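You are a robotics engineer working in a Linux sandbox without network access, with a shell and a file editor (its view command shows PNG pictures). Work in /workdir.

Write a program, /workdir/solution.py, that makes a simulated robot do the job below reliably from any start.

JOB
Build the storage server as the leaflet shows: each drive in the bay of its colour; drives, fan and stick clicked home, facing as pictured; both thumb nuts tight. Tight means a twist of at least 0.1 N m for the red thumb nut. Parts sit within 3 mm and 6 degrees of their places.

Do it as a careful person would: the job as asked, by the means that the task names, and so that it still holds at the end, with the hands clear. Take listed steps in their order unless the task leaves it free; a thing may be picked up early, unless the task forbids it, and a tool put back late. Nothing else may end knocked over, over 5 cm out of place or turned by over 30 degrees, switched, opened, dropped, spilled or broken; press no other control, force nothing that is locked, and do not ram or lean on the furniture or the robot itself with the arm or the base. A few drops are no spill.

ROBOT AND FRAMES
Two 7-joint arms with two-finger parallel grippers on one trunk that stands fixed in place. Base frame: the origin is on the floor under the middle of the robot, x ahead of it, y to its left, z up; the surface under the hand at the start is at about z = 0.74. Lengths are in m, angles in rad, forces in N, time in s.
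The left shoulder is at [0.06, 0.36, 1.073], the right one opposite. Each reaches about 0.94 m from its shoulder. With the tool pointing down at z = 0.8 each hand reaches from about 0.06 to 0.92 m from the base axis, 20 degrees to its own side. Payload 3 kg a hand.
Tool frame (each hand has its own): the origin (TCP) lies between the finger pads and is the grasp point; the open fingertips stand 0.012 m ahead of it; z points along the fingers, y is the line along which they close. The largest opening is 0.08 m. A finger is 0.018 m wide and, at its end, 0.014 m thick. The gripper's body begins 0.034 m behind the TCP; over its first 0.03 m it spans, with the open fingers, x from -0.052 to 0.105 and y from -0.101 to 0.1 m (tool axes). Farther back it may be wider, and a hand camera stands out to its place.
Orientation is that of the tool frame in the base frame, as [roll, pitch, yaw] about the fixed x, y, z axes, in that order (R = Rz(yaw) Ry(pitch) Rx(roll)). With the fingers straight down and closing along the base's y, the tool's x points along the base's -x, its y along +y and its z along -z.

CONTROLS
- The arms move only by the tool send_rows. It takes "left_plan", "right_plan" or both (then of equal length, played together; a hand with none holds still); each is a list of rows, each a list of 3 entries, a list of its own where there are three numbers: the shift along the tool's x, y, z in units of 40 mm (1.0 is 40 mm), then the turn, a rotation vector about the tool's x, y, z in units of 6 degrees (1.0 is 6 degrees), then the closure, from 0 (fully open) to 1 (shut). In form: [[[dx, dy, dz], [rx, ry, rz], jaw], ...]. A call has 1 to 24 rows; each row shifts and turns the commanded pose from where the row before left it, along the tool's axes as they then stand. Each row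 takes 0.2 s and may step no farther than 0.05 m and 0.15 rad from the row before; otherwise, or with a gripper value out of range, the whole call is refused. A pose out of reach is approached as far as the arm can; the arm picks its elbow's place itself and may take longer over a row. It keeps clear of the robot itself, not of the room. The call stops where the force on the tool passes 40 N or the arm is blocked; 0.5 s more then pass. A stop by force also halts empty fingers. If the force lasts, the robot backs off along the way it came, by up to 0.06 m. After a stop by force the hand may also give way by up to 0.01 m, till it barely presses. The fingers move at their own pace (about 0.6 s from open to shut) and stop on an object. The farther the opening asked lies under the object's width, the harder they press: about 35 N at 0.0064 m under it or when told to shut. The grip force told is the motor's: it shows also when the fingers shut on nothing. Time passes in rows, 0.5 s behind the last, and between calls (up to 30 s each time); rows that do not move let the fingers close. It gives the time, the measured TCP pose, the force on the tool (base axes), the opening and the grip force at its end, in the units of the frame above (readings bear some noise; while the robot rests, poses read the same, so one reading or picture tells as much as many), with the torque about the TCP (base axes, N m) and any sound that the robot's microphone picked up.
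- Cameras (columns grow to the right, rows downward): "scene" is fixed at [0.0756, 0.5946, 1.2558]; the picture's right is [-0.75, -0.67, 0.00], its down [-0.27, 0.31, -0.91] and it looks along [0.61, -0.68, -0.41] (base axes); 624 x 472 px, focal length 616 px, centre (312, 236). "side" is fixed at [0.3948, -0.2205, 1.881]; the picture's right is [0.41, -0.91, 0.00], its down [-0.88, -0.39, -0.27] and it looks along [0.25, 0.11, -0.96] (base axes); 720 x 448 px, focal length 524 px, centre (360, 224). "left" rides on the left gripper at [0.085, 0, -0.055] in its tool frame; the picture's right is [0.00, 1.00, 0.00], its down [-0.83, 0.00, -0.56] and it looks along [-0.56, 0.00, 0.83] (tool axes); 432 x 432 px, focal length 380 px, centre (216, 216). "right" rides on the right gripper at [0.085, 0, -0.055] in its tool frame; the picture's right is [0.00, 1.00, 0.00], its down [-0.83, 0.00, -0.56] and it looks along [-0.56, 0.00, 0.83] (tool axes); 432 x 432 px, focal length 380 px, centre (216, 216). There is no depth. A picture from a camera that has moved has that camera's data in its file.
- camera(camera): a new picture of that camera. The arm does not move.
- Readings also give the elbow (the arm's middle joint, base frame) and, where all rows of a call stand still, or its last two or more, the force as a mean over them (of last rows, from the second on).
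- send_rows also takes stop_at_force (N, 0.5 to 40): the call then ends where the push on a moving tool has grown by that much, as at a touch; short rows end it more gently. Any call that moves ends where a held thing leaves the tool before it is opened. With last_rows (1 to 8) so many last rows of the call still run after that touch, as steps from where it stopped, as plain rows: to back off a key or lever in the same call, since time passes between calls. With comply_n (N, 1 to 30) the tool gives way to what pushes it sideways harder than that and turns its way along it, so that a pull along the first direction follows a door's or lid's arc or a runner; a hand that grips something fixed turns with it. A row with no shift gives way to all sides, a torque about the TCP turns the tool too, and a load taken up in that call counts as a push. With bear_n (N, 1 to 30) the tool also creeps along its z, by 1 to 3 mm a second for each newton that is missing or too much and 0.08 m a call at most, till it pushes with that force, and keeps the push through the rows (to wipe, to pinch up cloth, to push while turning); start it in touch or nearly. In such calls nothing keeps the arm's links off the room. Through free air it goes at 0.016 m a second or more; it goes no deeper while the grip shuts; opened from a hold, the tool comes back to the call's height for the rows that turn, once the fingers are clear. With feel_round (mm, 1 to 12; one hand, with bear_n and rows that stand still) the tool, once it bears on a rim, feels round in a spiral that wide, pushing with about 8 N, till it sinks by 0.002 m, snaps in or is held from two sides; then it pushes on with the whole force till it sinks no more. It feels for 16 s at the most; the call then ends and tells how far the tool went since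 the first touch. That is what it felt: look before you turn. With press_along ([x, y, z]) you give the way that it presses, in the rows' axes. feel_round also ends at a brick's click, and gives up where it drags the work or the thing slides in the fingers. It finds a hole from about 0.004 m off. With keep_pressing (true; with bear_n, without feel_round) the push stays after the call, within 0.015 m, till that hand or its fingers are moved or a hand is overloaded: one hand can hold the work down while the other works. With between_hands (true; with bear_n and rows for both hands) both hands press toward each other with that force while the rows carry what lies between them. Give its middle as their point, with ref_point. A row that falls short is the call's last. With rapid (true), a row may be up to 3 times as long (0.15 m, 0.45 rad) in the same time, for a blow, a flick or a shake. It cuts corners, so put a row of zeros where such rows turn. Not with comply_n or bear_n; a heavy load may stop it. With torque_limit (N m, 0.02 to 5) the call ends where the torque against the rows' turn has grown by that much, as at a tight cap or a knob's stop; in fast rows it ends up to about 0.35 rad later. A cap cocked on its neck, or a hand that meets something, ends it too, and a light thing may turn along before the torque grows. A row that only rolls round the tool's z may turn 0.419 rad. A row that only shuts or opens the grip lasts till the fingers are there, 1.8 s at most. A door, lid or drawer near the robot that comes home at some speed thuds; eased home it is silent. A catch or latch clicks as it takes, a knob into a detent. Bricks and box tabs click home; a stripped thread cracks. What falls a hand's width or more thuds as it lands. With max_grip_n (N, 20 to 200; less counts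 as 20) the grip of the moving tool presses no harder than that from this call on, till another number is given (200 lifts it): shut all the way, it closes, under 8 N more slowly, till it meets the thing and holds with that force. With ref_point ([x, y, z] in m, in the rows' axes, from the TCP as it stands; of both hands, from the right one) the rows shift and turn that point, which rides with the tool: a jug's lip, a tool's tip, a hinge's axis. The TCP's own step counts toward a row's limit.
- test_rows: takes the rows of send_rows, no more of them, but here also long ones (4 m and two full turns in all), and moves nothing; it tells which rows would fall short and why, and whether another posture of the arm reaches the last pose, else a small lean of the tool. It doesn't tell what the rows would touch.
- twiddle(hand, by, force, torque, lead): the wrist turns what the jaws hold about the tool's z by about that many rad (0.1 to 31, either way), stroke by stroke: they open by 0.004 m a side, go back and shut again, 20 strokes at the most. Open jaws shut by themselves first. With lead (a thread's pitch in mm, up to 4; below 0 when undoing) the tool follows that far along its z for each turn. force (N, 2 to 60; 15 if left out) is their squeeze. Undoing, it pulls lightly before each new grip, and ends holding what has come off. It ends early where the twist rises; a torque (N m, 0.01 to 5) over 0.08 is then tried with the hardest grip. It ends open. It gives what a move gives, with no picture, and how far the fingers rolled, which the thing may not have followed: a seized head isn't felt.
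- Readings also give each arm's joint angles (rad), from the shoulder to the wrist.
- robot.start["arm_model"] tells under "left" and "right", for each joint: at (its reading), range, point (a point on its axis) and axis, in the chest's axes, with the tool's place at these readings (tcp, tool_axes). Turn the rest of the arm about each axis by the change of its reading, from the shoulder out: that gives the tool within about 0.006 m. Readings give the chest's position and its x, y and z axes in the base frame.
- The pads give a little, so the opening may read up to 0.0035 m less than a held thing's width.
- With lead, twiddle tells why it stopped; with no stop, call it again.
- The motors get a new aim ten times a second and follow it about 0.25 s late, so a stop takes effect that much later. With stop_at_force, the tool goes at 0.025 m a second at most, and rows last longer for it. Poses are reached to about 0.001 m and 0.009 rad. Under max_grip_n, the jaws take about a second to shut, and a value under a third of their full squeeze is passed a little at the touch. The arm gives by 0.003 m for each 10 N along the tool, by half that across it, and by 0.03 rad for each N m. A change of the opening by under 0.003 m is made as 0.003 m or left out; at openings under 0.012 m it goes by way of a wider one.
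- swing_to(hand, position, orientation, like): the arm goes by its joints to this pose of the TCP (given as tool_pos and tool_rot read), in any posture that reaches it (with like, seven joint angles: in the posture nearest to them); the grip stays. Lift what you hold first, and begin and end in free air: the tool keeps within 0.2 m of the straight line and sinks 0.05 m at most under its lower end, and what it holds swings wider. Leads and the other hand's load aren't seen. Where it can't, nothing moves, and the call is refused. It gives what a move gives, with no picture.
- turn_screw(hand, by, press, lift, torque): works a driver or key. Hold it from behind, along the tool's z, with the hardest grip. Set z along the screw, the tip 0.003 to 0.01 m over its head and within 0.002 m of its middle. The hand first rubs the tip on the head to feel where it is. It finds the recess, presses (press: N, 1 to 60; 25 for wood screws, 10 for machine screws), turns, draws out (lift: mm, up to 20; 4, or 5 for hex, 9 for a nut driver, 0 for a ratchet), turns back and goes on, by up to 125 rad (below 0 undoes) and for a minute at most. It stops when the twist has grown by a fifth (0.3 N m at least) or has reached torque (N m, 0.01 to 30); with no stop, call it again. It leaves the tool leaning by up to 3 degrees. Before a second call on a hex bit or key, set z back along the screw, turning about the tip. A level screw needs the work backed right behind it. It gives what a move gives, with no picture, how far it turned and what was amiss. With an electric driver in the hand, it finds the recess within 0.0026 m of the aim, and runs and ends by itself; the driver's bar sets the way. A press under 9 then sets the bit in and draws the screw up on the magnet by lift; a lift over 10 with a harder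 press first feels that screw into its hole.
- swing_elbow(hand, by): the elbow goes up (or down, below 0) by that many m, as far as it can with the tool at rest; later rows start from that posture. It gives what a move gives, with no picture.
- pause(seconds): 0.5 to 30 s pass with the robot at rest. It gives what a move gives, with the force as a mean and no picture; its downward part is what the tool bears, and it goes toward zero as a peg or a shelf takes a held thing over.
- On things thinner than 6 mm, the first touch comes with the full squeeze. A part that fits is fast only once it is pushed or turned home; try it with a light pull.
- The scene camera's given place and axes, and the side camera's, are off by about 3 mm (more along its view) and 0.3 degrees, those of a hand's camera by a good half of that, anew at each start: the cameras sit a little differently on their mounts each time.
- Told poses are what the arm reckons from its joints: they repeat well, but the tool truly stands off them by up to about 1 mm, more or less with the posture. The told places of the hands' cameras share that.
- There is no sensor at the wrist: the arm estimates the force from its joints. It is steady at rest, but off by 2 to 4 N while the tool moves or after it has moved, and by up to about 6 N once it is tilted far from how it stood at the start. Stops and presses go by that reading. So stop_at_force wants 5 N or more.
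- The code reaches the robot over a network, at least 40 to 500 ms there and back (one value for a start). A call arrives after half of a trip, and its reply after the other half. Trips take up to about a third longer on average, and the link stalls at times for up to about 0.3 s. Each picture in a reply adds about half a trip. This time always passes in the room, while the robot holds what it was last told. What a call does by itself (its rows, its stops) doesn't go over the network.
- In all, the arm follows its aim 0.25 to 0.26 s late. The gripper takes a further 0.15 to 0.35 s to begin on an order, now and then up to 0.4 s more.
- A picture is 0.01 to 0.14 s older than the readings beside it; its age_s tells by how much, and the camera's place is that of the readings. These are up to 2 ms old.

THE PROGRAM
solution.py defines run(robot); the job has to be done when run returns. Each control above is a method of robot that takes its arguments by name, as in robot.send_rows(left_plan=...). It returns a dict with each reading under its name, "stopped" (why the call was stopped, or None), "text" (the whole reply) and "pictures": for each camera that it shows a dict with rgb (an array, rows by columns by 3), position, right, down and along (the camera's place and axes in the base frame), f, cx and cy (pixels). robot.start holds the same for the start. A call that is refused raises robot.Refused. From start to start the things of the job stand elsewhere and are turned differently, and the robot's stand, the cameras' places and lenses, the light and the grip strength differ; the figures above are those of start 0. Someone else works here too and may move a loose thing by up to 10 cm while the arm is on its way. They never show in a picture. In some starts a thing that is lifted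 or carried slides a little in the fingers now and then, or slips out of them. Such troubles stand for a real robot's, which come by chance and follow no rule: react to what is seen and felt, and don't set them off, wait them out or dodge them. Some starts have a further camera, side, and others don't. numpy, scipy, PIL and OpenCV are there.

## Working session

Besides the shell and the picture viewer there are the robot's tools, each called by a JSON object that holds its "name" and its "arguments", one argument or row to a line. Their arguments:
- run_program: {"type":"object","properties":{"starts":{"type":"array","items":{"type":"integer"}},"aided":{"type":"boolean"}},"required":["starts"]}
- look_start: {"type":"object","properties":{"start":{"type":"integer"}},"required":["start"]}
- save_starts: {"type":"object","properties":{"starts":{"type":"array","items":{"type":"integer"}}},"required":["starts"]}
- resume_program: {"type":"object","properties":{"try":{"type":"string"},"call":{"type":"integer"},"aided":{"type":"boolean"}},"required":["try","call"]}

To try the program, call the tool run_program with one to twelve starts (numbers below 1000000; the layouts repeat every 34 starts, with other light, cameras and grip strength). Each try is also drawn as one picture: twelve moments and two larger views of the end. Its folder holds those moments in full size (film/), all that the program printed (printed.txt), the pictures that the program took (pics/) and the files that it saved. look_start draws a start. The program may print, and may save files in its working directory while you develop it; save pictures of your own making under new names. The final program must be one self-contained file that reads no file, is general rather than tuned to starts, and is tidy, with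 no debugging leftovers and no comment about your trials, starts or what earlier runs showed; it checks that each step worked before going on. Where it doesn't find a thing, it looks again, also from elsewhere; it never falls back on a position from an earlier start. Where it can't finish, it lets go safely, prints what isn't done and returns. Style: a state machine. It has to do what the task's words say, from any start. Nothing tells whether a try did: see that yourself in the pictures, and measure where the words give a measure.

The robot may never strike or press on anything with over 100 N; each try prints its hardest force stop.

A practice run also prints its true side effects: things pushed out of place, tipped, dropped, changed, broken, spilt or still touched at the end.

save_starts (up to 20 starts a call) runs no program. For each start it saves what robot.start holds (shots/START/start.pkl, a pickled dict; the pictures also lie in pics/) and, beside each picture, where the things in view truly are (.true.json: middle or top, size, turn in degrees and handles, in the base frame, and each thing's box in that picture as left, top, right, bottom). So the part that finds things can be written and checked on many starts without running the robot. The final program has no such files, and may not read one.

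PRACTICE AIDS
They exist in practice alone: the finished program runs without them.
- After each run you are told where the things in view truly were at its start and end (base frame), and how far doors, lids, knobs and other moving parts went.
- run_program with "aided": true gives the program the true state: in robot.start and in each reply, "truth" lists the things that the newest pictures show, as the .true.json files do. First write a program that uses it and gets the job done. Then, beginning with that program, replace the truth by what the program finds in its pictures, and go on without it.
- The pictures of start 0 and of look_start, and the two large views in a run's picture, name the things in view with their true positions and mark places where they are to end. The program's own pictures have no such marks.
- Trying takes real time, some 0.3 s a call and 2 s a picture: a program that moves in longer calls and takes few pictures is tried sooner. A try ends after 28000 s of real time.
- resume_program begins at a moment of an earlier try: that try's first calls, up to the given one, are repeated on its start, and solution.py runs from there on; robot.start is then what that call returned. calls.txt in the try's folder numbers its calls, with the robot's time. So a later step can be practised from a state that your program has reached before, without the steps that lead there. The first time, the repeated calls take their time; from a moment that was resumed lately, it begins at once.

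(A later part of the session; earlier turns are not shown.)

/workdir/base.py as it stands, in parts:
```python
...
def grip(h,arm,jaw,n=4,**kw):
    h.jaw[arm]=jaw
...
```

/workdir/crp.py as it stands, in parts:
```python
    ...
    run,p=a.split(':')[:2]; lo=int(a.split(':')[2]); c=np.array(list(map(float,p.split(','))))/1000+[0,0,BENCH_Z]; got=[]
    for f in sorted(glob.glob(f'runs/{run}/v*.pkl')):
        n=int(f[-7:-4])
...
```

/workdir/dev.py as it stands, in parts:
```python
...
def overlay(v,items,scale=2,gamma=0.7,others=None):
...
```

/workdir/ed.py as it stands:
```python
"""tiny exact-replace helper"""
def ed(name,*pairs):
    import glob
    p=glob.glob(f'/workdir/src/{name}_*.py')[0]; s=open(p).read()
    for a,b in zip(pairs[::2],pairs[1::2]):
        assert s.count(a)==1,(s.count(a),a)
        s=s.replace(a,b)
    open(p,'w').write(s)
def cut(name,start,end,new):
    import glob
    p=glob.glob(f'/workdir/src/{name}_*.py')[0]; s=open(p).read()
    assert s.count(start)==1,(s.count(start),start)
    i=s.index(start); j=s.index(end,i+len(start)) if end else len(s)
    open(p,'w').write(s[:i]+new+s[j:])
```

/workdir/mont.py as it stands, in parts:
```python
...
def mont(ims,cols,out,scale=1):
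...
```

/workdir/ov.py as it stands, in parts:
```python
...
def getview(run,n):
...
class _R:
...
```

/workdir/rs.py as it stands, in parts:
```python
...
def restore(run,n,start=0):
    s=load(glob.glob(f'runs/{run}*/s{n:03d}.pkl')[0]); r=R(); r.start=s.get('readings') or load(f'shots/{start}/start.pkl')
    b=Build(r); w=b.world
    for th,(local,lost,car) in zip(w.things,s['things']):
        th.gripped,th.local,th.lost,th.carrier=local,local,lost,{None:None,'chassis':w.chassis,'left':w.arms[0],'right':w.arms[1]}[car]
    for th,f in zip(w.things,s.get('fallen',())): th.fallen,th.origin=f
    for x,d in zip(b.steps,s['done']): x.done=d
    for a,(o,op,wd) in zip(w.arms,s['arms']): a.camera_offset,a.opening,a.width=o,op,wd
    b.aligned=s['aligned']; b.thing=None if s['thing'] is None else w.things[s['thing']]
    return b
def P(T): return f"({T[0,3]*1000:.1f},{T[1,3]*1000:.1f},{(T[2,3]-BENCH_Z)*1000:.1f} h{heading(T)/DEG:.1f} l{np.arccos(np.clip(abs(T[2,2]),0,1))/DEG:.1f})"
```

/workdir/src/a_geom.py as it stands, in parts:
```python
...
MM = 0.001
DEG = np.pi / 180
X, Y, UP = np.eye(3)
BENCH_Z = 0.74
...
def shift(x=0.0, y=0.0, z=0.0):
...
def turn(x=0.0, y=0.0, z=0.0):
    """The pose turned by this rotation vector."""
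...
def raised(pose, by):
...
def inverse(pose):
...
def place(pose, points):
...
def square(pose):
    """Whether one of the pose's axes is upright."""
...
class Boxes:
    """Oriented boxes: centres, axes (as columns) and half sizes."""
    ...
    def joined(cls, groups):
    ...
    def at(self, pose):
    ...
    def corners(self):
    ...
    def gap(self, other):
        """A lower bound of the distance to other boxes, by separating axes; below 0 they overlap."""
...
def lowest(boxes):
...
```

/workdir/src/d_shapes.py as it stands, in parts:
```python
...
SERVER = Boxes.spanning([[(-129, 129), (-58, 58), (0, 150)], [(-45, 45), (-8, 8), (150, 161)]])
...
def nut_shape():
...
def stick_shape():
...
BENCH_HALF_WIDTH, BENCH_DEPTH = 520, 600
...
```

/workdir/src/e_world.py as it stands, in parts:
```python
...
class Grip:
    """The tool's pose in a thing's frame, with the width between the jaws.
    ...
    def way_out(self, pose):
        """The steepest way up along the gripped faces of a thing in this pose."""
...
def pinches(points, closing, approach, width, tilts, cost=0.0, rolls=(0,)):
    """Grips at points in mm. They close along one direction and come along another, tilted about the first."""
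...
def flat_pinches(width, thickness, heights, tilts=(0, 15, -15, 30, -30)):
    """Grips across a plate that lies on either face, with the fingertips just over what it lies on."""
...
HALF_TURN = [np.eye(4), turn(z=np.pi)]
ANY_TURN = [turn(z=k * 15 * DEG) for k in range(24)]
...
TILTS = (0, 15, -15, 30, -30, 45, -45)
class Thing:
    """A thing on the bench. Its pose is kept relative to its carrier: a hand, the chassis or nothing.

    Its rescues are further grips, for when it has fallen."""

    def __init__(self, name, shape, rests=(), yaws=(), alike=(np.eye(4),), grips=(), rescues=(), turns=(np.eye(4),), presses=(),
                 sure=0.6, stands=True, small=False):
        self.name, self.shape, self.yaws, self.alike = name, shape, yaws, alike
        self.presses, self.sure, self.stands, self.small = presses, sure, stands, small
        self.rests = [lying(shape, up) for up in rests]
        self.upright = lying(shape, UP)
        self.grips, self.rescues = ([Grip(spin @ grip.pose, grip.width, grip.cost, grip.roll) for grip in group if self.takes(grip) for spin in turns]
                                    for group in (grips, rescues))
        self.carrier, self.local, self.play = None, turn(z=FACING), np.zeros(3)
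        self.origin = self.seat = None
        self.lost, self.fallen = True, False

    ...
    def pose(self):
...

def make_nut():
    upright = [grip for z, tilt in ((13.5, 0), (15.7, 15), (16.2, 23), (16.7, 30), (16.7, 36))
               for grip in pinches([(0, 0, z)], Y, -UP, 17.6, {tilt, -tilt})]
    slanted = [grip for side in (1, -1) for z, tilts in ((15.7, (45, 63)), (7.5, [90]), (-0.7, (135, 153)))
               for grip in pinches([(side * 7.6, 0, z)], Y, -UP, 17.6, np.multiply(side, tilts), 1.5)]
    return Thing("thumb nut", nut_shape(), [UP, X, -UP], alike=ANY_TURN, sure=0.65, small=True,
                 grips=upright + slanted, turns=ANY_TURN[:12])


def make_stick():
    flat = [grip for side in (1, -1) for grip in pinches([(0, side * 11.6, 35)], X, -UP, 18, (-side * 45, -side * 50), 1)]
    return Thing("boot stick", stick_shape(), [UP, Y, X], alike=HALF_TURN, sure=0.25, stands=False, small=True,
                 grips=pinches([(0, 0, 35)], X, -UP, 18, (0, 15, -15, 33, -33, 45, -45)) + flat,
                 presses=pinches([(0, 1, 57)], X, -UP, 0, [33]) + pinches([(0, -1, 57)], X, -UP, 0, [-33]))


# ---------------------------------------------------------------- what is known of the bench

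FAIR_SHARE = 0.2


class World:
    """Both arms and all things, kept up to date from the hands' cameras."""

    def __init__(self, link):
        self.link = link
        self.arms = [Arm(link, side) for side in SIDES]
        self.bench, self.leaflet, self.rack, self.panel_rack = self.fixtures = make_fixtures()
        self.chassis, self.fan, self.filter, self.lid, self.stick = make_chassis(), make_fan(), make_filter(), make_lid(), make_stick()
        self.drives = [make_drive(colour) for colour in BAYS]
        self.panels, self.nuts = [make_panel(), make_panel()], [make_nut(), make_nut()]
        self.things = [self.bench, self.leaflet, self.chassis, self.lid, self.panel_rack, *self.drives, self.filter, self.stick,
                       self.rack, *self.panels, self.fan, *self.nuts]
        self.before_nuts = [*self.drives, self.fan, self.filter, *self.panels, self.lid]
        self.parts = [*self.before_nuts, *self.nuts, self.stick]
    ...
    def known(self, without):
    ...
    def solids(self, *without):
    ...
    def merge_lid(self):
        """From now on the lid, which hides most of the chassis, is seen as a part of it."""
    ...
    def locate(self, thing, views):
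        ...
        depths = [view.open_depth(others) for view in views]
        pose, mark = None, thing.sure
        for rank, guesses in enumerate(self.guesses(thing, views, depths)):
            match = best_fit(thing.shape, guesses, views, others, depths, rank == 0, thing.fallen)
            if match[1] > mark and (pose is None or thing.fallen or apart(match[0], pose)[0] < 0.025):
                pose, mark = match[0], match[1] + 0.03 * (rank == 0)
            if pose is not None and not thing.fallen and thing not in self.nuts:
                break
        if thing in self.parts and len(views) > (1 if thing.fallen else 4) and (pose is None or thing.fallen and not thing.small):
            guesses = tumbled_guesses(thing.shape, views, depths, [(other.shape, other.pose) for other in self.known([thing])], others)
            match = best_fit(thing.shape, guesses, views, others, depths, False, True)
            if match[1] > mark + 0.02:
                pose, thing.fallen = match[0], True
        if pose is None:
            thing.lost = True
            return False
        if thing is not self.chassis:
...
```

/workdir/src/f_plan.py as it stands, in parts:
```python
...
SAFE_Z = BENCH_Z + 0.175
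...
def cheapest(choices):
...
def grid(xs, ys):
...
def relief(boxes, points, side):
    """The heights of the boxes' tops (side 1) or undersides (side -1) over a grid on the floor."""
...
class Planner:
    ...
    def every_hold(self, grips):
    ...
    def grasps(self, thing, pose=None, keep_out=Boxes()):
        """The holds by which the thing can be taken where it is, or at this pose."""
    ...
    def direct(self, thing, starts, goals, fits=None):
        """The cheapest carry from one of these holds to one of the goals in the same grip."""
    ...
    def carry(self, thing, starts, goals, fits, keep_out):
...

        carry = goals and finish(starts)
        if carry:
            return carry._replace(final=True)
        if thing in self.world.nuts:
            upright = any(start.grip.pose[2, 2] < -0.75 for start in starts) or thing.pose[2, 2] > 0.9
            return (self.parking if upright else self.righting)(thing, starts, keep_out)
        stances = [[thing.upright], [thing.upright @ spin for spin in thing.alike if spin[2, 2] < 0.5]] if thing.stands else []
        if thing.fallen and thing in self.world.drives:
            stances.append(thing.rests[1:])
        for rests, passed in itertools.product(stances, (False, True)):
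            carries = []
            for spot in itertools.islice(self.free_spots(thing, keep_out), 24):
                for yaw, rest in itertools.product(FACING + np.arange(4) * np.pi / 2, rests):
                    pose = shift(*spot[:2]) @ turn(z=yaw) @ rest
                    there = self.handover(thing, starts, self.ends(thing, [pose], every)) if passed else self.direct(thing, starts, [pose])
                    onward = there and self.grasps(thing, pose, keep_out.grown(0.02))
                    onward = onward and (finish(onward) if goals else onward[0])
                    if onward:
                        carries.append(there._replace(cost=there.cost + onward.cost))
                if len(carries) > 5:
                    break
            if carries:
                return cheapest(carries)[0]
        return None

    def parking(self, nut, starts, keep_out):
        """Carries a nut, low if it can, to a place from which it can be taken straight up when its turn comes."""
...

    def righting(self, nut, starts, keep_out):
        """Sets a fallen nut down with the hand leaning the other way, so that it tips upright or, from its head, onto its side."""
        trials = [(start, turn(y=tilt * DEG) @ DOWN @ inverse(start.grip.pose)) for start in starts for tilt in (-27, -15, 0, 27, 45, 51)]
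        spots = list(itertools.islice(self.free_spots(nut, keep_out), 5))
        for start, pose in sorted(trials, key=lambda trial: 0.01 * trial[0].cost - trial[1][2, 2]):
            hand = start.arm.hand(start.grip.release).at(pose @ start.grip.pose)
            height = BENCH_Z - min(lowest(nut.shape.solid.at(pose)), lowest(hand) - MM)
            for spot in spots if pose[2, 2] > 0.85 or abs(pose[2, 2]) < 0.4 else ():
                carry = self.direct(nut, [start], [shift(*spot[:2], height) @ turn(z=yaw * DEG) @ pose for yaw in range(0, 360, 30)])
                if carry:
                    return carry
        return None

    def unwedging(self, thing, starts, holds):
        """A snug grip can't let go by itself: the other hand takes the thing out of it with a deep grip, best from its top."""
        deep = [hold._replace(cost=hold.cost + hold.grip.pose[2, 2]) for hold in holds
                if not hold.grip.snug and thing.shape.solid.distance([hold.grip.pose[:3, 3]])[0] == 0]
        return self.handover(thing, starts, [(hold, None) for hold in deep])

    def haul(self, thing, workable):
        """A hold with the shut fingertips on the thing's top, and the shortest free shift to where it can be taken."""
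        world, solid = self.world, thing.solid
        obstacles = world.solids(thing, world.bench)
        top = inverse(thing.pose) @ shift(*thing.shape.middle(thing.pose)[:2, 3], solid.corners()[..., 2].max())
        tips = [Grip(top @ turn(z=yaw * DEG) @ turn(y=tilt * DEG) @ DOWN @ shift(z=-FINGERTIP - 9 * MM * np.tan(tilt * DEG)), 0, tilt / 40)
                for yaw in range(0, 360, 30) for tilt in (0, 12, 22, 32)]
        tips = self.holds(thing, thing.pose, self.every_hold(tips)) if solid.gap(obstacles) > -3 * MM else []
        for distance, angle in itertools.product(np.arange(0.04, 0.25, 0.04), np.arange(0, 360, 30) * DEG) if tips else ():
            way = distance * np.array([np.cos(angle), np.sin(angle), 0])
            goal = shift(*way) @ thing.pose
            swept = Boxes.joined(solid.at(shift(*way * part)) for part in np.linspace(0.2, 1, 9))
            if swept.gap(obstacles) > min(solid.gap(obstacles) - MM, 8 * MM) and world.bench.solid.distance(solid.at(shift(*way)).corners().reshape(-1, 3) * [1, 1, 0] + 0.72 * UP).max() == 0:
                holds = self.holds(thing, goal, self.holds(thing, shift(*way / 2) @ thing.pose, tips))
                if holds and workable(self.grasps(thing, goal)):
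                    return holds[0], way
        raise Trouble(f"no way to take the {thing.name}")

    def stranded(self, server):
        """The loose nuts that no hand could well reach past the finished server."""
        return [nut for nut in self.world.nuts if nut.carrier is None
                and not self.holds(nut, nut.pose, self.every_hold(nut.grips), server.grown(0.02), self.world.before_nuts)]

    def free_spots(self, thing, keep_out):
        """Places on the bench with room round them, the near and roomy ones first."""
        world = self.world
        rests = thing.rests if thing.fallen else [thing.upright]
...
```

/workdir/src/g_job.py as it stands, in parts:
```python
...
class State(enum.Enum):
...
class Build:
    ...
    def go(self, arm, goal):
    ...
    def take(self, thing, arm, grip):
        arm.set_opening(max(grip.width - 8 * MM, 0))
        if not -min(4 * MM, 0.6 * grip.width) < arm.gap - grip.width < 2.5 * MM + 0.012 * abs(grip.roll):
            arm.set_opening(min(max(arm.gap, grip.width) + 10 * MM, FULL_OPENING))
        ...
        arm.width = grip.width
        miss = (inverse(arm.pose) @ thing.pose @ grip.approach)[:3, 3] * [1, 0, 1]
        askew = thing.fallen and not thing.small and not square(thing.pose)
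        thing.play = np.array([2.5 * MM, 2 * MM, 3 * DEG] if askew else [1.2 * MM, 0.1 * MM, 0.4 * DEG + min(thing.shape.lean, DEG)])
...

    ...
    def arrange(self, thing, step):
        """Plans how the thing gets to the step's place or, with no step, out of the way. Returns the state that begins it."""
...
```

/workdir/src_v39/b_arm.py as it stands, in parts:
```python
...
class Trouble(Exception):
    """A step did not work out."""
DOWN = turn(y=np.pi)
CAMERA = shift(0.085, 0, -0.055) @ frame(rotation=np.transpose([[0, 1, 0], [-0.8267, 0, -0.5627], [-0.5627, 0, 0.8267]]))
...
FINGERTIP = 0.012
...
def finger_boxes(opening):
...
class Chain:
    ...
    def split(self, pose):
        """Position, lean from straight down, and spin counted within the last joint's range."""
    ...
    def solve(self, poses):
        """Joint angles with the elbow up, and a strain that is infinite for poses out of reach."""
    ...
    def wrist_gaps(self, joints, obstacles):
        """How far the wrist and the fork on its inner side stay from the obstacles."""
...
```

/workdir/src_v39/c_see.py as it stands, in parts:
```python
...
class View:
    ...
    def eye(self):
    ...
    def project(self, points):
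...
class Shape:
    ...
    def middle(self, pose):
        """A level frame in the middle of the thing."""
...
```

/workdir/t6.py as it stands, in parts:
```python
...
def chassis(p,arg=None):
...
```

View /workdir/tmp/a.png

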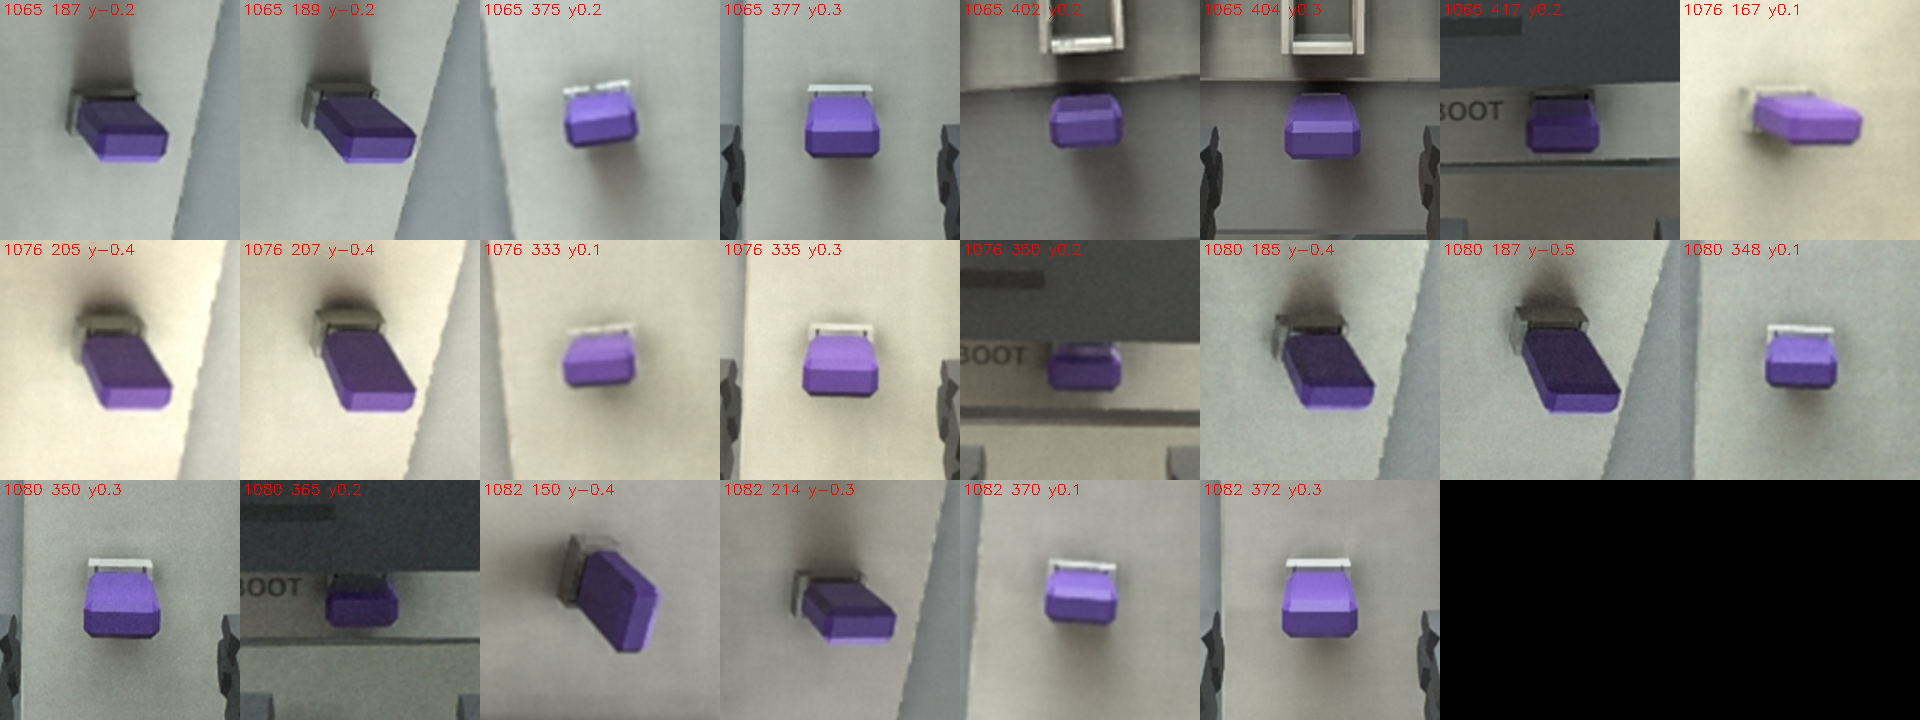

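```bash
cd /workdir && cat > tmp/e4.py <<'E'
from ed import *
ed('e','''    return Thing("thumb nut", nut_shape(), [UP, X, -UP], alike=ANY_TURN, sure=0.65, small=True,
                 grips=upright + slanted, turns=ANY_TURN[:12])
''','''    by_its_ends = [grip for side in (1, -1) for grip in pinches([(side * 7.5, 0, 7.5)], UP, -side * X, 15, [0], 3)]
    return Thing("thumb nut", nut_shape(), [UP, X, -UP], alike=ANY_TURN, sure=0.65, small=True,
                 grips=upright + slanted, rescues=by_its_ends, turns=ANY_TURN[:12])
''',
'''    return Thing("boot stick", stick_shape(), [UP, Y, X], alike=HALF_TURN, sure=0.25, stands=False, small=True,
                 grips=pinches([(0, 0, 35)], X, -UP, 18, (0, 15, -15, 33, -33, 45, -45)) + flat,
''','''    shallow = [grip for side in (1, -1) for grip in pinches([(0, side * 5, 46)], X, -UP, 18, [-side * 33], 2)]
    across = [Grip(turn(z=np.pi / 2) @ grip.pose, grip.width, grip.cost) for grip in flat_pinches(18, 9, [27], TILTS)]
    return Thing("boot stick", stick_shape(), [UP, Y, X], alike=HALF_TURN, sure=0.25, stands=False, small=True,
                 grips=pinches([(0, 0, 35)], X, -UP, 18, (0, 15, -15, 33, -33, 45, -45)) + flat + shallow,
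                 rescues=across + flat_pinches(9, 18, (17, 27), TILTS),
''')
ed('f','''        if thing.fallen and thing in self.world.drives:
            stances.append(thing.rests[1:])
''','''        if thing.fallen:
            stances.append([rest @ spin for rest in thing.rests if rest[2, 2] < 0.5 for spin in thing.alike])
''')
cut('f','    def haul(self','    def stranded','''    def haul(self, thing, workable):
        """A hold with the shut fingertips on the thing's top, and a free shift: the shortest to where it can be taken, else the most promising."""
        world, solid = self.world, thing.solid
        top = inverse(thing.pose) @ shift(*thing.shape.middle(thing.pose)[:2, 3], relief(solid, thing.shape.middle(thing.pose)[None, None, :3, 3], 1).item())
        tips = [Grip(top @ turn(z=yaw * DEG) @ turn(y=tilt * DEG) @ DOWN @ shift(z=-FINGERTIP - 9 * MM * np.tan(tilt * DEG)), 0, tilt / 40)
                for yaw in range(0, 360, 30) for tilt in (0, 12, 22, 32, 42, 50)]
        tips = self.holds(thing, thing.pose, self.every_hold(tips))
        obstacles, solid = world.solids(thing, world.bench), solid.at(shift(z=0 if square(thing.pose) else 0.012))
        taller, options = solid.at(shift(z=0.01)), []
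        for distance, angle in itertools.product(np.arange(0.04, 0.25, 0.04), np.arange(0, 360, 30) * DEG) if tips else ():
            way = distance * np.array([np.cos(angle), np.sin(angle), 0])
            goal = shift(*way) @ thing.pose
            swept = Boxes.joined(solid.at(shift(*way * part)) for part in np.linspace(0.2, 1, 9))
            edge = place(inverse(world.bench.pose), solid.at(shift(*way)).corners())
            on_bench = edge[..., 1].min() > 0 and np.abs(edge[..., 0]).max() < BENCH_HALF_WIDTH * MM
            if on_bench and swept.gap(obstacles) > min(solid.gap(obstacles) - 2 * MM, 8 * MM):
                holds = self.holds(thing, goal, self.holds(thing, shift(*way / 2) @ thing.pose, tips))
                if holds and workable(self.grasps(thing, goal)):
                    return holds[0], way
                room = min(taller.at(shift(*way)).gap(obstacles), 0.05) - max(goal[0, 3] - 0.72, 0)
                options += [(room - 0.05 * distance, hold, way) for hold in holds[:1]]
        if not options or not thing.fallen:
            raise Trouble(f"no way to take the {thing.name}")
        return max(options, key=lambda option: option[0])[1:]

''')
E
PYTHONPATH=$PYTHONPATH:. python tmp/e4.py; grep -n "def square" -A4 src/*.py; grep -n "def hit" -A 16 src/a_geom.py; cat > t67.py <<'E'
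"""t67.py RUN N name : plan for the state as it was"""
from rs import *
def show(b,th):
    step=next(s for s in b.steps if th in s.things and not s.done); t=time.time()
    b.keep_out=SERVER.at(b.world.chassis.pose)
    try: st=b.arrange(th,step)
    except Trouble as e: return 'NONE',f'{time.time()-t:.0f}s'
    c=b.plan
    if st is State.DRAG: return 'drag',f'{c[0].arm.side} {P(th.pose@c[0].grip.pose)} by {c[1]*1000} {time.time()-t:.0f}s'
    return ('seat' if c.final else 'relay')+('+' if c.second else ''),f"{c.first.arm.side} w{c.first.grip.width*1000:.0f} {P(th.pose@c.first.grip.pose)} {c.goal is not None and P(c.goal)} {time.time()-t:.0f}s"
if __name__=='__main__':
    for a in sys.argv[1:]:
        run,n=a.split(':'); fs=sorted(glob.glob(f'runs/{run}/s*.pkl')); n=int(fs[int(n)][-7:-4]) if n[0]=='-' else int(n)
        b=restore(run,n)
        if b.steps[8].done: b.world.merge_lid()
        for th in b.world.things:
            if th.fallen and th.carrier is None and not th.lost: print(run,n,th.name,P(th.pose),*show(b,th))
E
python t67.py 039_start1081:-1 039_start1082:-1 039_start1083:-1 038_start1061:-1 038_start1064:-1 038_start1067:-1 038_start1066:-1 038_start1070:-1 038_start1073:-1 038_start1063:-1 038_start1062:-1 038_start1072:-1
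```

```text
src/a_geom.py:77:def square(pose):
src/a_geom.py-78-    """Whether one of the pose's axes is upright."""
src/a_geom.py-79-    return np.abs(pose[2, :3]).max() > np.cos(4 * DEG)
src/a_geom.py-80-
src/a_geom.py-81-
123:    def hit(self, eye, rays):
124-        """After how many of its own lengths each ray from the eye meets a box."""
125-        start = np.float32(np.einsum("bji,bj->ib", self.axes, eye - self.centre))[..., None]
126-        slope = 1 / (np.float32(self.axes.transpose(2, 0, 1)) @ np.float32(rays.T) + 1e-12)
127-        middle, half = -start * slope, np.float32(self.half.T)[..., None] * np.abs(slope)
128-        enter, leave = (middle - half).max(0), (middle + half).min(0)
129-        return np.where((enter < leave) & (leave > 0), enter, np.inf).min(0, initial=np.inf)
130-
131-    def gap(self, other):
132-        """A lower bound of the distance to other boxes, by separating axes; below 0 they overlap."""
133-        offset = other.centre[None] - self.centre[:, None]
134-        radii = np.linalg.norm(self.half, axis=1)[:, None] + np.linalg.norm(other.half, axis=1)
135-        i, j = np.nonzero(np.linalg.norm(offset, axis=2) - radii < 0.05)
136-        if not len(i):
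137-            return 0.05
138-        a, b = self.axes[i].transpose(0, 2, 1), other.axes[j].transpose(0, 2, 1)
139-        crossed = np.cross(a[:, :, None], b[:, None]).reshape(-1, 9, 3)
039_start1081 350 dust filter (667.8,93.4,18.6 h-75.2 l84.2) NONE 0s
039_start1081 350 thumb nut (677.0,-521.5,0.0 h-89.8 l0.0) seat right w18 (677.0,-521.5,13.5 h-179.8 l0.0) (619.7,-194.9,135.9 h-89.2 l0.2) 2s
039_start1082 393 boot stick (898.8,-12.5,8.9 h-122.4 l89.1) NONE 0s
039_start1083 386 thumb nut (588.7,64.5,15.9 h136.3 l5.9) NONE 0s
038_start1061 335 boot stick (593.3,81.6,8.8 h-134.4 l88.8) NONE 0s
038_start1064 358 dust filter (1087.6,252.8,6.0 h171.8 l88.3) NONE 0s
038_start1070 381 yellow drive (708.1,-2.7,70.3 h177.6 l54.2) NONE 2s
038_start1072 192 green drive (654.3,64.9,14.7 h-89.3 l17.7) seat left w70 (680.4,65.1,96.7 h95.3 l22.9) (668.4,-143.8,29.1 h-87.4 l0.1) 0s
038_start1072 192 fan (875.7,98.5,12.7 h-52.5 l89.7) NONE 0s
```

```bash
cd /workdir && cat > t68.py <<'E'
"""t68.py RUN:N ... : crops of the fallen things in the last views, with overlay"""
from rs import *
ims=[]
for a in sys.argv[1:]:
    run,n=a.split(':')[:2]; run=glob.glob(f'runs/{run}*')[0][5:]; fs=sorted(glob.glob(f'runs/{run}/s*.pkl')); n=int(fs[int(n)][-7:-4]) if n[0]=='-' else int(n)
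    b=restore(run,n); w=b.world
    for th in w.things:
        if th.fallen and th.carrier is None and (len(a.split(':'))<3 or a.split(':')[2] in th.name):
            c=th.shape.middle(th.pose)[:3,3]; best=[]
            for f in [f for f in sorted(glob.glob(f'runs/{run}/v*.pkl')) if int(f[-7:-4])<=n][-4:]:
                v=getview(run,f[-7:-4]); px,d=v.project(c); best.append((np.abs(px-[216,180]).max(),f,v,px,d))
            _,f,v,px,d=min(best,key=lambda e:e[0]); r=int(min(0.11*380/d,200)); s=400/(2*r)
            im=overlay(v,[(th.shape,th.pose)],s); x,y=(np.clip(px,r,432-r)*s).astype(int)
            im=cv2.resize(im[max(y-200,0):y+200,max(x-200,0):x+200],(400,400)); cv2.putText(im,f"{run[-4:]} {n} {th.name}",(2,14),0,0.5,(0,0,255),1); ims.append(im)
mont(ims,min(4,len(ims)),'tmp/a.png')
E
python t68.py 039_start1081:-1:filter 039_start1082:-1 039_start1083:-1 038_start1061:-1 038_start1070:-1 038_start1072:-1
```

```text
(no output)
```

View /workdir/tmp/a.png

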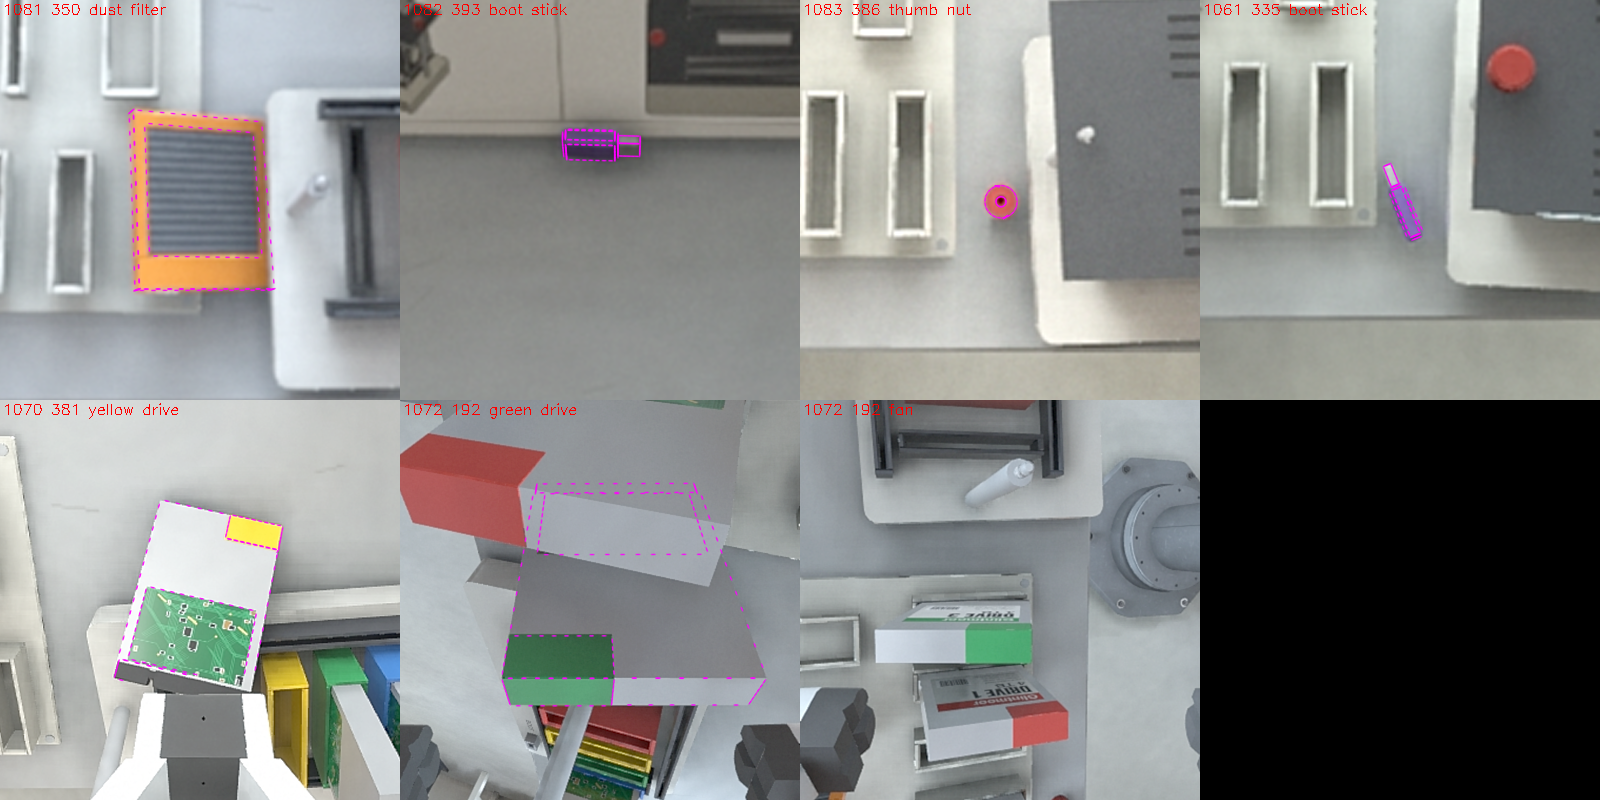

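```bash
cd /workdir && cat > tmp/d1.py <<'E'
from rs import *
def why(b,th,grips,pose=None):
    pl=b.planner; w=b.world; pose=th.pose if pose is None else pose; obs=w.solids(th); out=collections.Counter(); best=[]
    for arm in w.arms:
        own=[g for g in grips if (pose@g.approach)[2,2]<-0.6]; tools=[pose@g.approach for g in own]
        over=SAFE_Z-lowest(th.shape.solid.at(pose))
        j,s=arm.chain.solve(tools+[raised(t,over) for t in tools]); wr=arm.chain.wrist_gaps(j[:len(own)],obs); s=s.reshape(2,-1)
        for k,(g,t) in enumerate(zip(own,tools)):
            if not np.isfinite(s[0,k]): out[arm.side,'reach']+=1
            elif not np.isfinite(s[1,k]): out[arm.side,'reach-over']+=1
            elif wr[k]<=0: out[arm.side,'wrist']+=1
            else:
                hand=arm.hand(g.release).at(t); up=g.way_out(pose)
                g0=hand.gap(obs); g1=Boxes.joined(hand.at(shift(*o*up)) for o in (0,0.02,0.045,0.07,0.1,0.13)).gap(obs)
                out[arm.side,'hit' if g0<-0.0015 else 'hit-up' if g1<-0.0015 else 'ok']+=1; best.append((round(g0*1000),round(g1*1000),arm.side[0],P(t)))
    print(dict(out),sorted(best)[::-1][:3])
import collections
for a in sys.argv[1:]:
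    run,n,nm=a.split(':'); fs=sorted(glob.glob(f'runs/{run}/s*.pkl')); b=restore(run,int(fs[int(n)][-7:-4]))
    th=[t for t in b.world.things if t.fallen and nm in t.name][0]; solid=th.solid
    top=inverse(th.pose)@shift(*th.shape.middle(th.pose)[:2,3],relief(solid,th.shape.middle(th.pose)[None,None,:3,3],1).item())
    tips=[Grip(top@turn(z=yaw*DEG)@turn(y=tilt*DEG)@DOWN@shift(z=-FINGERTIP-9*MM*np.tan(abs(tilt)*DEG)),0,tilt/40) for yaw in range(0,360,15) for tilt in (-24,-12,0,12,22,32,42,50)]
    print(run,th.name,P(th.pose@top),[ (round(t.solid.gap(solid)*1000),t.name) for t in b.world.known([th]) if t.solid.gap(solid)<0.01]); why(b,th,tips); why(b,th,th.grips+th.rescues)
E
PYTHONPATH=$PYTHONPATH:. python tmp/d1.py 039_start1081:-1:filter 039_start1082:-1:stick 039_start1083:-1:nut 038_start1061:-1:stick 038_start1070:-1:yellow 038_start1072:-1:fan
```

```text
039_start1081 dust filter (620.1,90.7,-736.6 h0.0 l0.0) [(-2, 'bench'), (-1, 'chassis'), (-1, 'rack')]
{('left', 'reach'): 192, ('right', 'reach'): 192} []
{('left', 'hit'): 16, ('left', 'reach'): 4, ('right', 'hit'): 16, ('right', 'reach'): 4} [(-22, -22, 'r', '(649.3,87.0,31.3 h10.3 l33.6)'), (-22, -22, 'l', '(649.3,87.0,31.3 h10.3 l33.6)'), (-24, -24, 'r', '(649.3,87.0,31.3 h-169.7 l33.6)')]
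039_start1082 boot stick (899.1,8.5,-731.0 h-0.0 l0.0) [(1, 'bench'), (1, 'leaflet')]
{('left', 'reach'): 192, ('right', 'reach'): 192} []
{('left', 'reach'): 28, ('right', 'reach'): 28} []
039_start1083 thumb nut (589.1,63.8,-732.4 h-0.0 l0.0) [(0, 'bench'), (5, 'chassis')]
{('left', 'reach'): 192, ('right', 'reach'): 192} []
{('left', 'reach'): 19, ('left', 'hit'): 74, ('left', 'reach-over'): 3, ('right', 'reach'): 31, ('right', 'hit'): 60, ('right', 'wrist'): 4, ('right', 'reach-over'): 1} [(-3, -3, 'l', '(584.8,71.0,15.8 h121.4 l32.9)'), (-5, -5, 'r', '(584.8,71.0,15.8 h-58.5 l50.9)'), (-5, -5, 'l', '(583.2,69.8,15.9 h137.3 l32.6)')]
038_start1061 boot stick (573.8,73.8,-731.0 h-0.0 l0.0) [(0, 'bench'), (4, 'rack')]
{('left', 'reach'): 192, ('right', 'reach'): 192} []
{('left', 'hit'): 26, ('left', 'reach-over'): 2, ('right', 'hit'): 24, ('right', 'reach'): 4} [(-25, -38, 'l', '(577.7,75.4,16.1 h-158.8 l46.3)'), (-29, -38, 'l', '(577.7,75.4,16.1 h21.2 l46.3)'), (-31, -31, 'r', '(568.4,71.7,16.3 h22.3 l43.8)')]
038_start1070 yellow drive (747.1,-14.0,-730.7 h0.0 l0.0) [(1, 'bench'), (0, 'chassis')]
{('left', 'reach'): 192, ('right', 'reach'): 192} []
{('left', 'reach'): 28, ('left', 'hit'): 14, ('left', 'reach-over'): 2, ('left', 'ok'): 1, ('right', 'reach'): 30, ('right', 'reach-over'): 2, ('right', 'hit'): 12, ('right', 'ok'): 1} [(1, 1, 'r', '(780.2,-22.2,26.8 h169.7 l11.1)'), (1, 1, 'l', '(780.2,-22.2,26.8 h169.7 l11.1)'), (-5, -5, 'r', '(761.5,-16.8,40.8 h169.7 l11.1)')]
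038_start1072 fan (873.2,138.4,-727.4 h0.0 l0.0) [(0, 'bench'), (0, 'leaflet'), (1, 'rack')]
{('left', 'reach'): 192, ('right', 'reach'): 192} []
{('left', 'reach'): 88, ('left', 'hit'): 4, ('left', 'wrist'): 12, ('right', 'reach'): 104} [(-7, -7, 'l', '(864.3,137.8,24.9 h3.5 l14.8)'), (-7, -7, 'l', '(864.3,137.8,24.9 h3.5 l14.8)'), (-7, -7, 'l', '(864.3,137.8,24.9 h-176.5 l14.8)')]
```

```bash
cd /workdir && cat > tmp/e5.py <<'E'
from ed import *
cut('e','def make_nut():','# ---------------------------------------------------------------- what is known','''def make_nut():
    upright = [grip for z, tilt in ((13.5, 0), (15.7, 15), (16.2, 23), (16.7, 30), (16.7, 36))
               for grip in pinches([(0, 0, z)], Y, -UP, 17.6, {tilt, -tilt})]
    slanted = [grip for side in (1, -1) for z, tilts in ((15.7, (45, 63)), (7.5, [90]), (-0.7, (135, 153)))
               for grip in pinches([(side * 7.6, 0, z)], Y, -UP, 17.6, np.multiply(side, tilts), 1.5)]
    by_its_ends = [grip for side in (1, -1) for grip in pinches([(side * 7.5, 0, 7.5)], UP, -side * X, 15, [0], 3)]
    return Thing("thumb nut", nut_shape(), [UP, X, -UP], alike=ANY_TURN, sure=0.65, poise=nut_poise,
                 grips=upright + slanted, rescues=by_its_ends + pinches([(0, 0, -0.7)], Y, UP, 17.6, TILTS[:3], 5), turns=ANY_TURN[:12])


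def nut_poise(pose):
    """Let go in this pose, a nut tips upright (1), onto its side (0) or onto its cap (-1), if that can be told."""
    up = pose[2, 2]
    return up if up > 0.85 or abs(up) < 0.4 or up < -0.95 else None


def make_stick():
    flat = [grip for side in (1, -1) for grip in pinches([(0, side * 11.6, 35)], X, -UP, 18, (-side * 45, -side * 50), 1)]
    quarter, endwise = turn(z=np.pi / 2), shift(z=0.021) @ turn(x=np.pi / 2)
    lying_grips = [(quarter, 18, 9, 27), (np.eye(4), 9, 18, 27), (quarter @ endwise, 42, 9, 0), (endwise, 42, 18, 0)]
    return Thing("boot stick", stick_shape(), [UP, Y, X], alike=HALF_TURN, sure=0.25, stands=False, poise=stick_poise,
                 grips=pinches([(0, 0, 35)], X, -UP, 18, (0, 15, -15, 33, -33, 45, -45)) + flat,
                 rescues=[Grip(way @ grip.pose, grip.width, grip.cost) for way, width, thickness, z in lying_grips
                          for grip in flat_pinches(width, thickness, [z], (0, 15, -15, 25, -25, 45, -45))],
                 presses=pinches([(0, 1, 57)], X, -UP, 0, [33]) + pinches([(0, -1, 57)], X, -UP, 0, [-33]))


def stick_poise(pose):
    """Let go in this pose, the stick tips flat (1) or stays on its edge (0), if that can be told."""
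    flat = abs(pose[2, 1])
    return flat if abs(pose[2, 2]) < 0.2 and not 0.2 < flat < 0.7 else None


''')
ed('e','''    Its rescues are further grips, for when it has fallen."""''','''    Its rescues are further grips, for when it has fallen. A small thing has a poise, which tells how it tips when let go."""''',
'sure=0.6, stands=True, small=False):','sure=0.6, stands=True, poise=None):',
'self.presses, self.sure, self.stands, self.small = presses, sure, stands, small','self.presses, self.sure, self.stands, self.poise = presses, sure, stands, poise',
'thing.fallen and not thing.small):','thing.fallen and not thing.poise):')
ed('g','thing.fallen and not thing.small and','thing.fallen and not thing.poise and')
cut('f','    def righting(self','    def unwedging','''    def righting(self, thing, starts, keep_out):
        """Sets a small fallen thing down in a free place, with the hand leaning so that it tips the best way."""
        trials = [(start, turn(y=tilt * DEG) @ DOWN @ inverse(start.grip.pose)) for start in starts for tilt in (-27, -15, 0, 27, 45, 51)]
        trials = [(start, pose) for start, pose in trials if thing.poise(pose) is not None]
        spots = list(itertools.islice(self.free_spots(thing, keep_out), 5))
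        for start, pose in sorted(trials, key=lambda trial: 0.01 * trial[0].cost - thing.poise(trial[1])):
            hand = start.arm.hand(start.grip.release).at(pose @ start.grip.pose)
            pose = shift(*-thing.shape.middle(pose)[:2, 3], BENCH_Z - min(lowest(thing.shape.solid.at(pose)), lowest(hand) - MM)) @ pose
            for spot in spots:
                carry = self.direct(thing, [start], [shift(*spot[:2]) @ turn(z=yaw * DEG) @ pose for yaw in range(0, 360, 30)])
                if carry:
                    return carry
        return None

''')
ed('f','''        if thing.fallen:
            stances.append([rest @ spin for rest in thing.rests if rest[2, 2] < 0.5 for spin in thing.alike])
''','''        if thing.fallen:
            stances.append([rest @ spin for rest in thing.rests if rest[2, 2] < 0.5 for spin in thing.alike[:2]])
''',
'''                return cheapest(carries)[0]
        return None

    def parking''','''                return cheapest(carries)[0]
        return self.righting(thing, starts, keep_out) if thing.poise and thing.fallen else None

    def parking''',
'''        top = inverse(thing.pose) @ shift(*thing.shape.middle(thing.pose)[:2, 3], relief(solid, thing.shape.middle(thing.pose)[None, None, :3, 3], 1).item())
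        tips = [Grip(top @ turn(z=yaw * DEG) @ turn(y=tilt * DEG) @ DOWN @ shift(z=-FINGERTIP - 9 * MM * np.tan(tilt * DEG)), 0, tilt / 40)
                for yaw in range(0, 360, 30) for tilt in (0, 12, 22, 32, 42, 50)]
''','''        x, y = thing.shape.middle(thing.pose)[:2, 3]
        top = inverse(thing.pose) @ shift(x, y, relief(solid, grid([x], [y]), 1).item())
        tips = [Grip(top @ turn(z=yaw * DEG) @ turn(y=tilt * DEG) @ shift(-9 * MM * np.sign(tilt), 0, FINGERTIP) @ DOWN, 0, abs(tilt) / 40)
                for yaw in range(0, 360, 20) for tilt in (-24, -12, 0, 12, 22, 32, 42, 50)]
''')
E
PYTHONPATH=$PYTHONPATH:. python tmp/e5.py; python - <<'E'
from dev import *
for tilt in (-24,0,32):
    T=turn(y=tilt*DEG)@shift(-9*MM*np.sign(tilt),0,FINGERTIP)@DOWN
    c=finger_boxes(0).at(T).corners().reshape(-1,3); print(tilt,c[c[:,2].argmin()]*1000, place(T,CAMERA[:3,3])*1000)
E
python t67.py 039_start1081:-1 039_start1082:-1 039_start1083:-1 038_start1061:-1 038_start1070:-1 038_start1072:-1
```

```text
-24 [ -0.27 -14.5   -0.12] [-96.68   0.    30.3 ]
0 [ -9.3 -14.5  -0. ] [-85.   0.  67.]
32 [  0.25 -14.5   -0.16] [-44.21   0.   106.63]
039_start1081 350 dust filter (667.8,93.4,18.6 h-75.2 l84.2) drag left (620.1,90.7,38.9 h120.0 l0.0) by [34.64 20.    0.  ] 3s
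039_start1081 350 thumb nut (677.0,-521.5,0.0 h-89.8 l0.0) seat right w18 (677.0,-521.5,13.5 h-179.8 l0.0) (619.7,-194.9,135.9 h-89.2 l0.2) 2s
039_start1082 393 boot stick (898.8,-12.5,8.9 h-122.4 l89.1) NONE 0s
039_start1083 386 thumb nut (588.7,64.5,15.9 h136.3 l5.9) NONE 1s
038_start1061 335 boot stick (593.3,81.6,8.8 h-134.4 l88.8) drag left (573.2,77.2,32.9 h-80.0 l50.0) by [240.   0.   0.] 8s
038_start1070 381 yellow drive (708.1,-2.7,70.3 h177.6 l54.2) drag right (753.1,-11.9,63.9 h20.0 l12.0) by [40.  0.  0.] 2s
038_start1072 192 green drive (654.3,64.9,14.7 h-89.3 l17.7) seat left w70 (680.4,65.1,96.7 h95.3 l22.9) (668.4,-143.8,29.1 h-87.4 l0.1) 0s
038_start1072 192 fan (875.7,98.5,12.7 h-52.5 l89.7) NONE 0s
```

```bash
cd /workdir && python - <<'E'
s=open('tmp/d1.py').read()
i=s.index("    top=inverse"); j=s.index("    print(run,th.name")
s=s[:i]+"""    x,y=th.shape.middle(th.pose)[:2,3]; top=inverse(th.pose)@shift(x,y,relief(solid,grid([x],[y]),1).item())
    tips=[Grip(top@turn(z=yaw*DEG)@turn(y=tilt*DEG)@shift(-9*MM*np.sign(tilt),0,FINGERTIP)@DOWN,0,abs(tilt)/40) for yaw in range(0,360,20) for tilt in (-24,-12,0,12,22,32,42,50)]
"""+s[j:]+"    print('chassis',P(b.world.chassis.pose),'rack',P(b.world.rack.pose),'local',place(inverse(b.world.chassis.pose),th.shape.middle(th.pose)[:3,3])*1000)\n"
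open('tmp/d1.py','w').write(s)
E
PYTHONPATH=$PYTHONPATH:. python tmp/d1.py 039_start1082:-1:stick 039_start1083:-1:nut 038_start1061:-1:stick 038_start1072:-1:fan
```

```text
039_start1082 boot stick (899.1,8.5,18.2 h-0.0 l0.0) [(1, 'bench'), (1, 'leaflet')]
{('left', 'reach'): 144, ('right', 'reach'): 144} []
{('left', 'reach'): 32, ('right', 'reach'): 32} []
chassis (615.9,19.3,2.9 h-85.5 l0.2) rack (610.6,282.9,0.0 h-89.9 l0.0) local [ 33.07 281.48   6.46]
039_start1083 thumb nut (589.1,63.8,16.0 h-0.0 l0.0) [(0, 'bench'), (5, 'chassis')]
{('left', 'hit'): 123, ('left', 'reach'): 15, ('left', 'reach-over'): 6, ('right', 'hit'): 115, ('right', 'reach'): 23, ('right', 'reach-over'): 4, ('right', 'wrist'): 2} [(-2, -6, 'l', '(589.7,60.5,30.6 h100.0 l24.0)'), (-2, -7, 'l', '(588.5,60.5,30.6 h80.0 l24.0)'), (-3, -12, 'l', '(590.2,57.6,29.6 h100.0 l12.0)')]
{('left', 'reach'): 24, ('left', 'hit'): 135, ('left', 'reach-over'): 7, ('left', 'hit-up'): 2, ('right', 'reach'): 40, ('right', 'hit'): 123, ('right', 'wrist'): 4, ('right', 'reach-over'): 1} [(1, -9, 'l', '(588.7,64.6,16.6 h90.3 l20.4)'), (-1, -11, 'l', '(588.7,64.6,16.6 h75.0 l19.7)'), (-3, -3, 'l', '(584.8,71.0,15.8 h121.4 l32.9)')]
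chassis (616.6,-82.8,1.0 h-88.7 l0.4) rack (608.5,183.7,0.1 h-89.8 l0.0) local [-147.28  -24.04    6.62]
038_start1061 boot stick (573.8,73.8,18.2 h-0.0 l0.0) [(0, 'bench'), (4, 'rack')]
{('left', 'hit'): 113, ('left', 'reach'): 14, ('left', 'hit-up'): 6, ('left', 'ok'): 5, ('left', 'reach-over'): 6, ('right', 'hit'): 109, ('right', 'reach'): 22, ('right', 'reach-over'): 3, ('right', 'ok'): 6, ('right', 'hit-up'): 3, ('right', 'wrist'): 1} [(6, -1, 'l', '(573.2,70.5,32.9 h80.0 l24.0)'), (5, -1, 'l', '(574.4,70.5,32.9 h100.0 l24.0)'), (4, 4, 'r', '(570.6,75.0,32.9 h-20.0 l50.0)')]
{('left', 'hit'): 25, ('left', 'reach-over'): 3, ('left', 'reach'): 4, ('right', 'hit'): 24, ('right', 'reach'): 6, ('right', 'wrist'): 2} [(-4, -4, 'l', '(573.9,73.9,15.9 h112.4 l25.6)'), (-4, -11, 'l', '(573.9,73.9,15.1 h112.1 l15.6)'), (-9, -9, 'r', '(573.9,73.9,16.2 h-66.9 l45.6)')]
chassis (618.9,-83.4,1.4 h-93.5 l0.1) rack (610.1,182.5,0.1 h-89.9 l0.0) local [-154.18  -54.61    7.97]
038_start1072 fan (873.2,138.4,25.4 h0.0 l0.0) [(0, 'bench'), (0, 'leaflet'), (1, 'rack')]
{('left', 'hit'): 11, ('left', 'reach'): 123, ('left', 'reach-over'): 1, ('left', 'wrist'): 9, ('right', 'reach'): 144} [(-2, -2, 'l', '(876.9,139.7,39.9 h20.0 l22.0)'), (-5, -5, 'l', '(876.4,139.5,40.0 h-160.0 l24.0)'), (-6, -6, 'l', '(876.9,137.1,39.9 h-20.0 l22.0)')]
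{('left', 'reach'): 88, ('left', 'hit'): 4, ('left', 'wrist'): 12, ('right', 'reach'): 104} [(-7, -7, 'l', '(864.3,137.8,24.9 h3.5 l14.8)'), (-7, -7, 'l', '(864.3,137.8,24.9 h3.5 l14.8)'), (-7, -7, 'l', '(864.3,137.8,24.9 h-176.5 l14.8)')]
chassis (667.6,-127.7,1.1 h-87.4 l0.1) rack (659.0,135.4,0.2 h-89.9 l0.1) local [-256.36  217.66   11.46]
```

```bash
cd /workdir && cat > tmp/d2.py <<'E'
from rs import *
b=restore('039_start1082',393); c=b.world.arms[0].chain; print(c.low,c.high)
for low in (0.75,0.55):
    c.low[3]=low
    for z in (0.025,0.18):
      out=[]
      for tilt in (0,12,22,32,42,50,60):
        rs=np.arange(0.7,1.0,0.005); az=-20*DEG
        T=[shift(0.06+r*np.cos(az),0.36+r*np.sin(az),BENCH_Z+z)@turn(z=az+np.pi)@turn(y=tilt*DEG)@DOWN for r in rs]
        j,s=c.solve(T); ok=np.nonzero(np.isfinite(s))[0]
        out.append(f"{tilt}:{rs[ok[0]]:.3f}-{rs[ok[-1]]:.3f} j6={j[ok[-1],5]:.2f}" if len(ok) else f"{tilt}:-")
      print(low,z,out)
E
PYTHONPATH=$PYTHONPATH:. python tmp/d2.py
```

```text
[-2.78 -1.65 -2.78  0.75 -2.78 -0.5  -3.57] [2.78 1.65 2.78 2.96 2.78 3.04 2.  ]
0.75 0.025 ['0:0.700-0.790 j6=1.06', '12:0.700-0.830 j6=0.84', '22:0.700-0.855 j6=0.63', '32:0.700-0.870 j6=0.39', '42:0.700-0.880 j6=0.17', '50:0.750-0.880 j6=-0.03', '60:0.820-0.875 j6=-0.24']
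0.75 0.18 ['0:0.700-0.795 j6=1.28', '12:0.700-0.840 j6=1.06', '22:0.700-0.870 j6=0.85', '32:0.700-0.895 j6=0.63', '42:0.700-0.910 j6=0.39', '50:0.700-0.920 j6=0.22', '60:0.780-0.920 j6=-0.03']
0.55 0.025 ['0:0.700-0.795 j6=1.11', '12:0.700-0.835 j6=0.90', '22:0.700-0.860 j6=0.69', '32:0.700-0.880 j6=0.50', '42:0.700-0.890 j6=0.28', '50:0.750-0.890 j6=0.07', '60:0.820-0.880 j6=-0.20']
0.55 0.18 ['0:0.700-0.800 j6=1.33', '12:0.700-0.845 j6=1.12', '22:0.700-0.875 j6=0.90', '32:0.700-0.900 j6=0.68', '42:0.700-0.920 j6=0.50', '50:0.700-0.925 j6=0.27', '60:0.780-0.930 j6=0.08']
```

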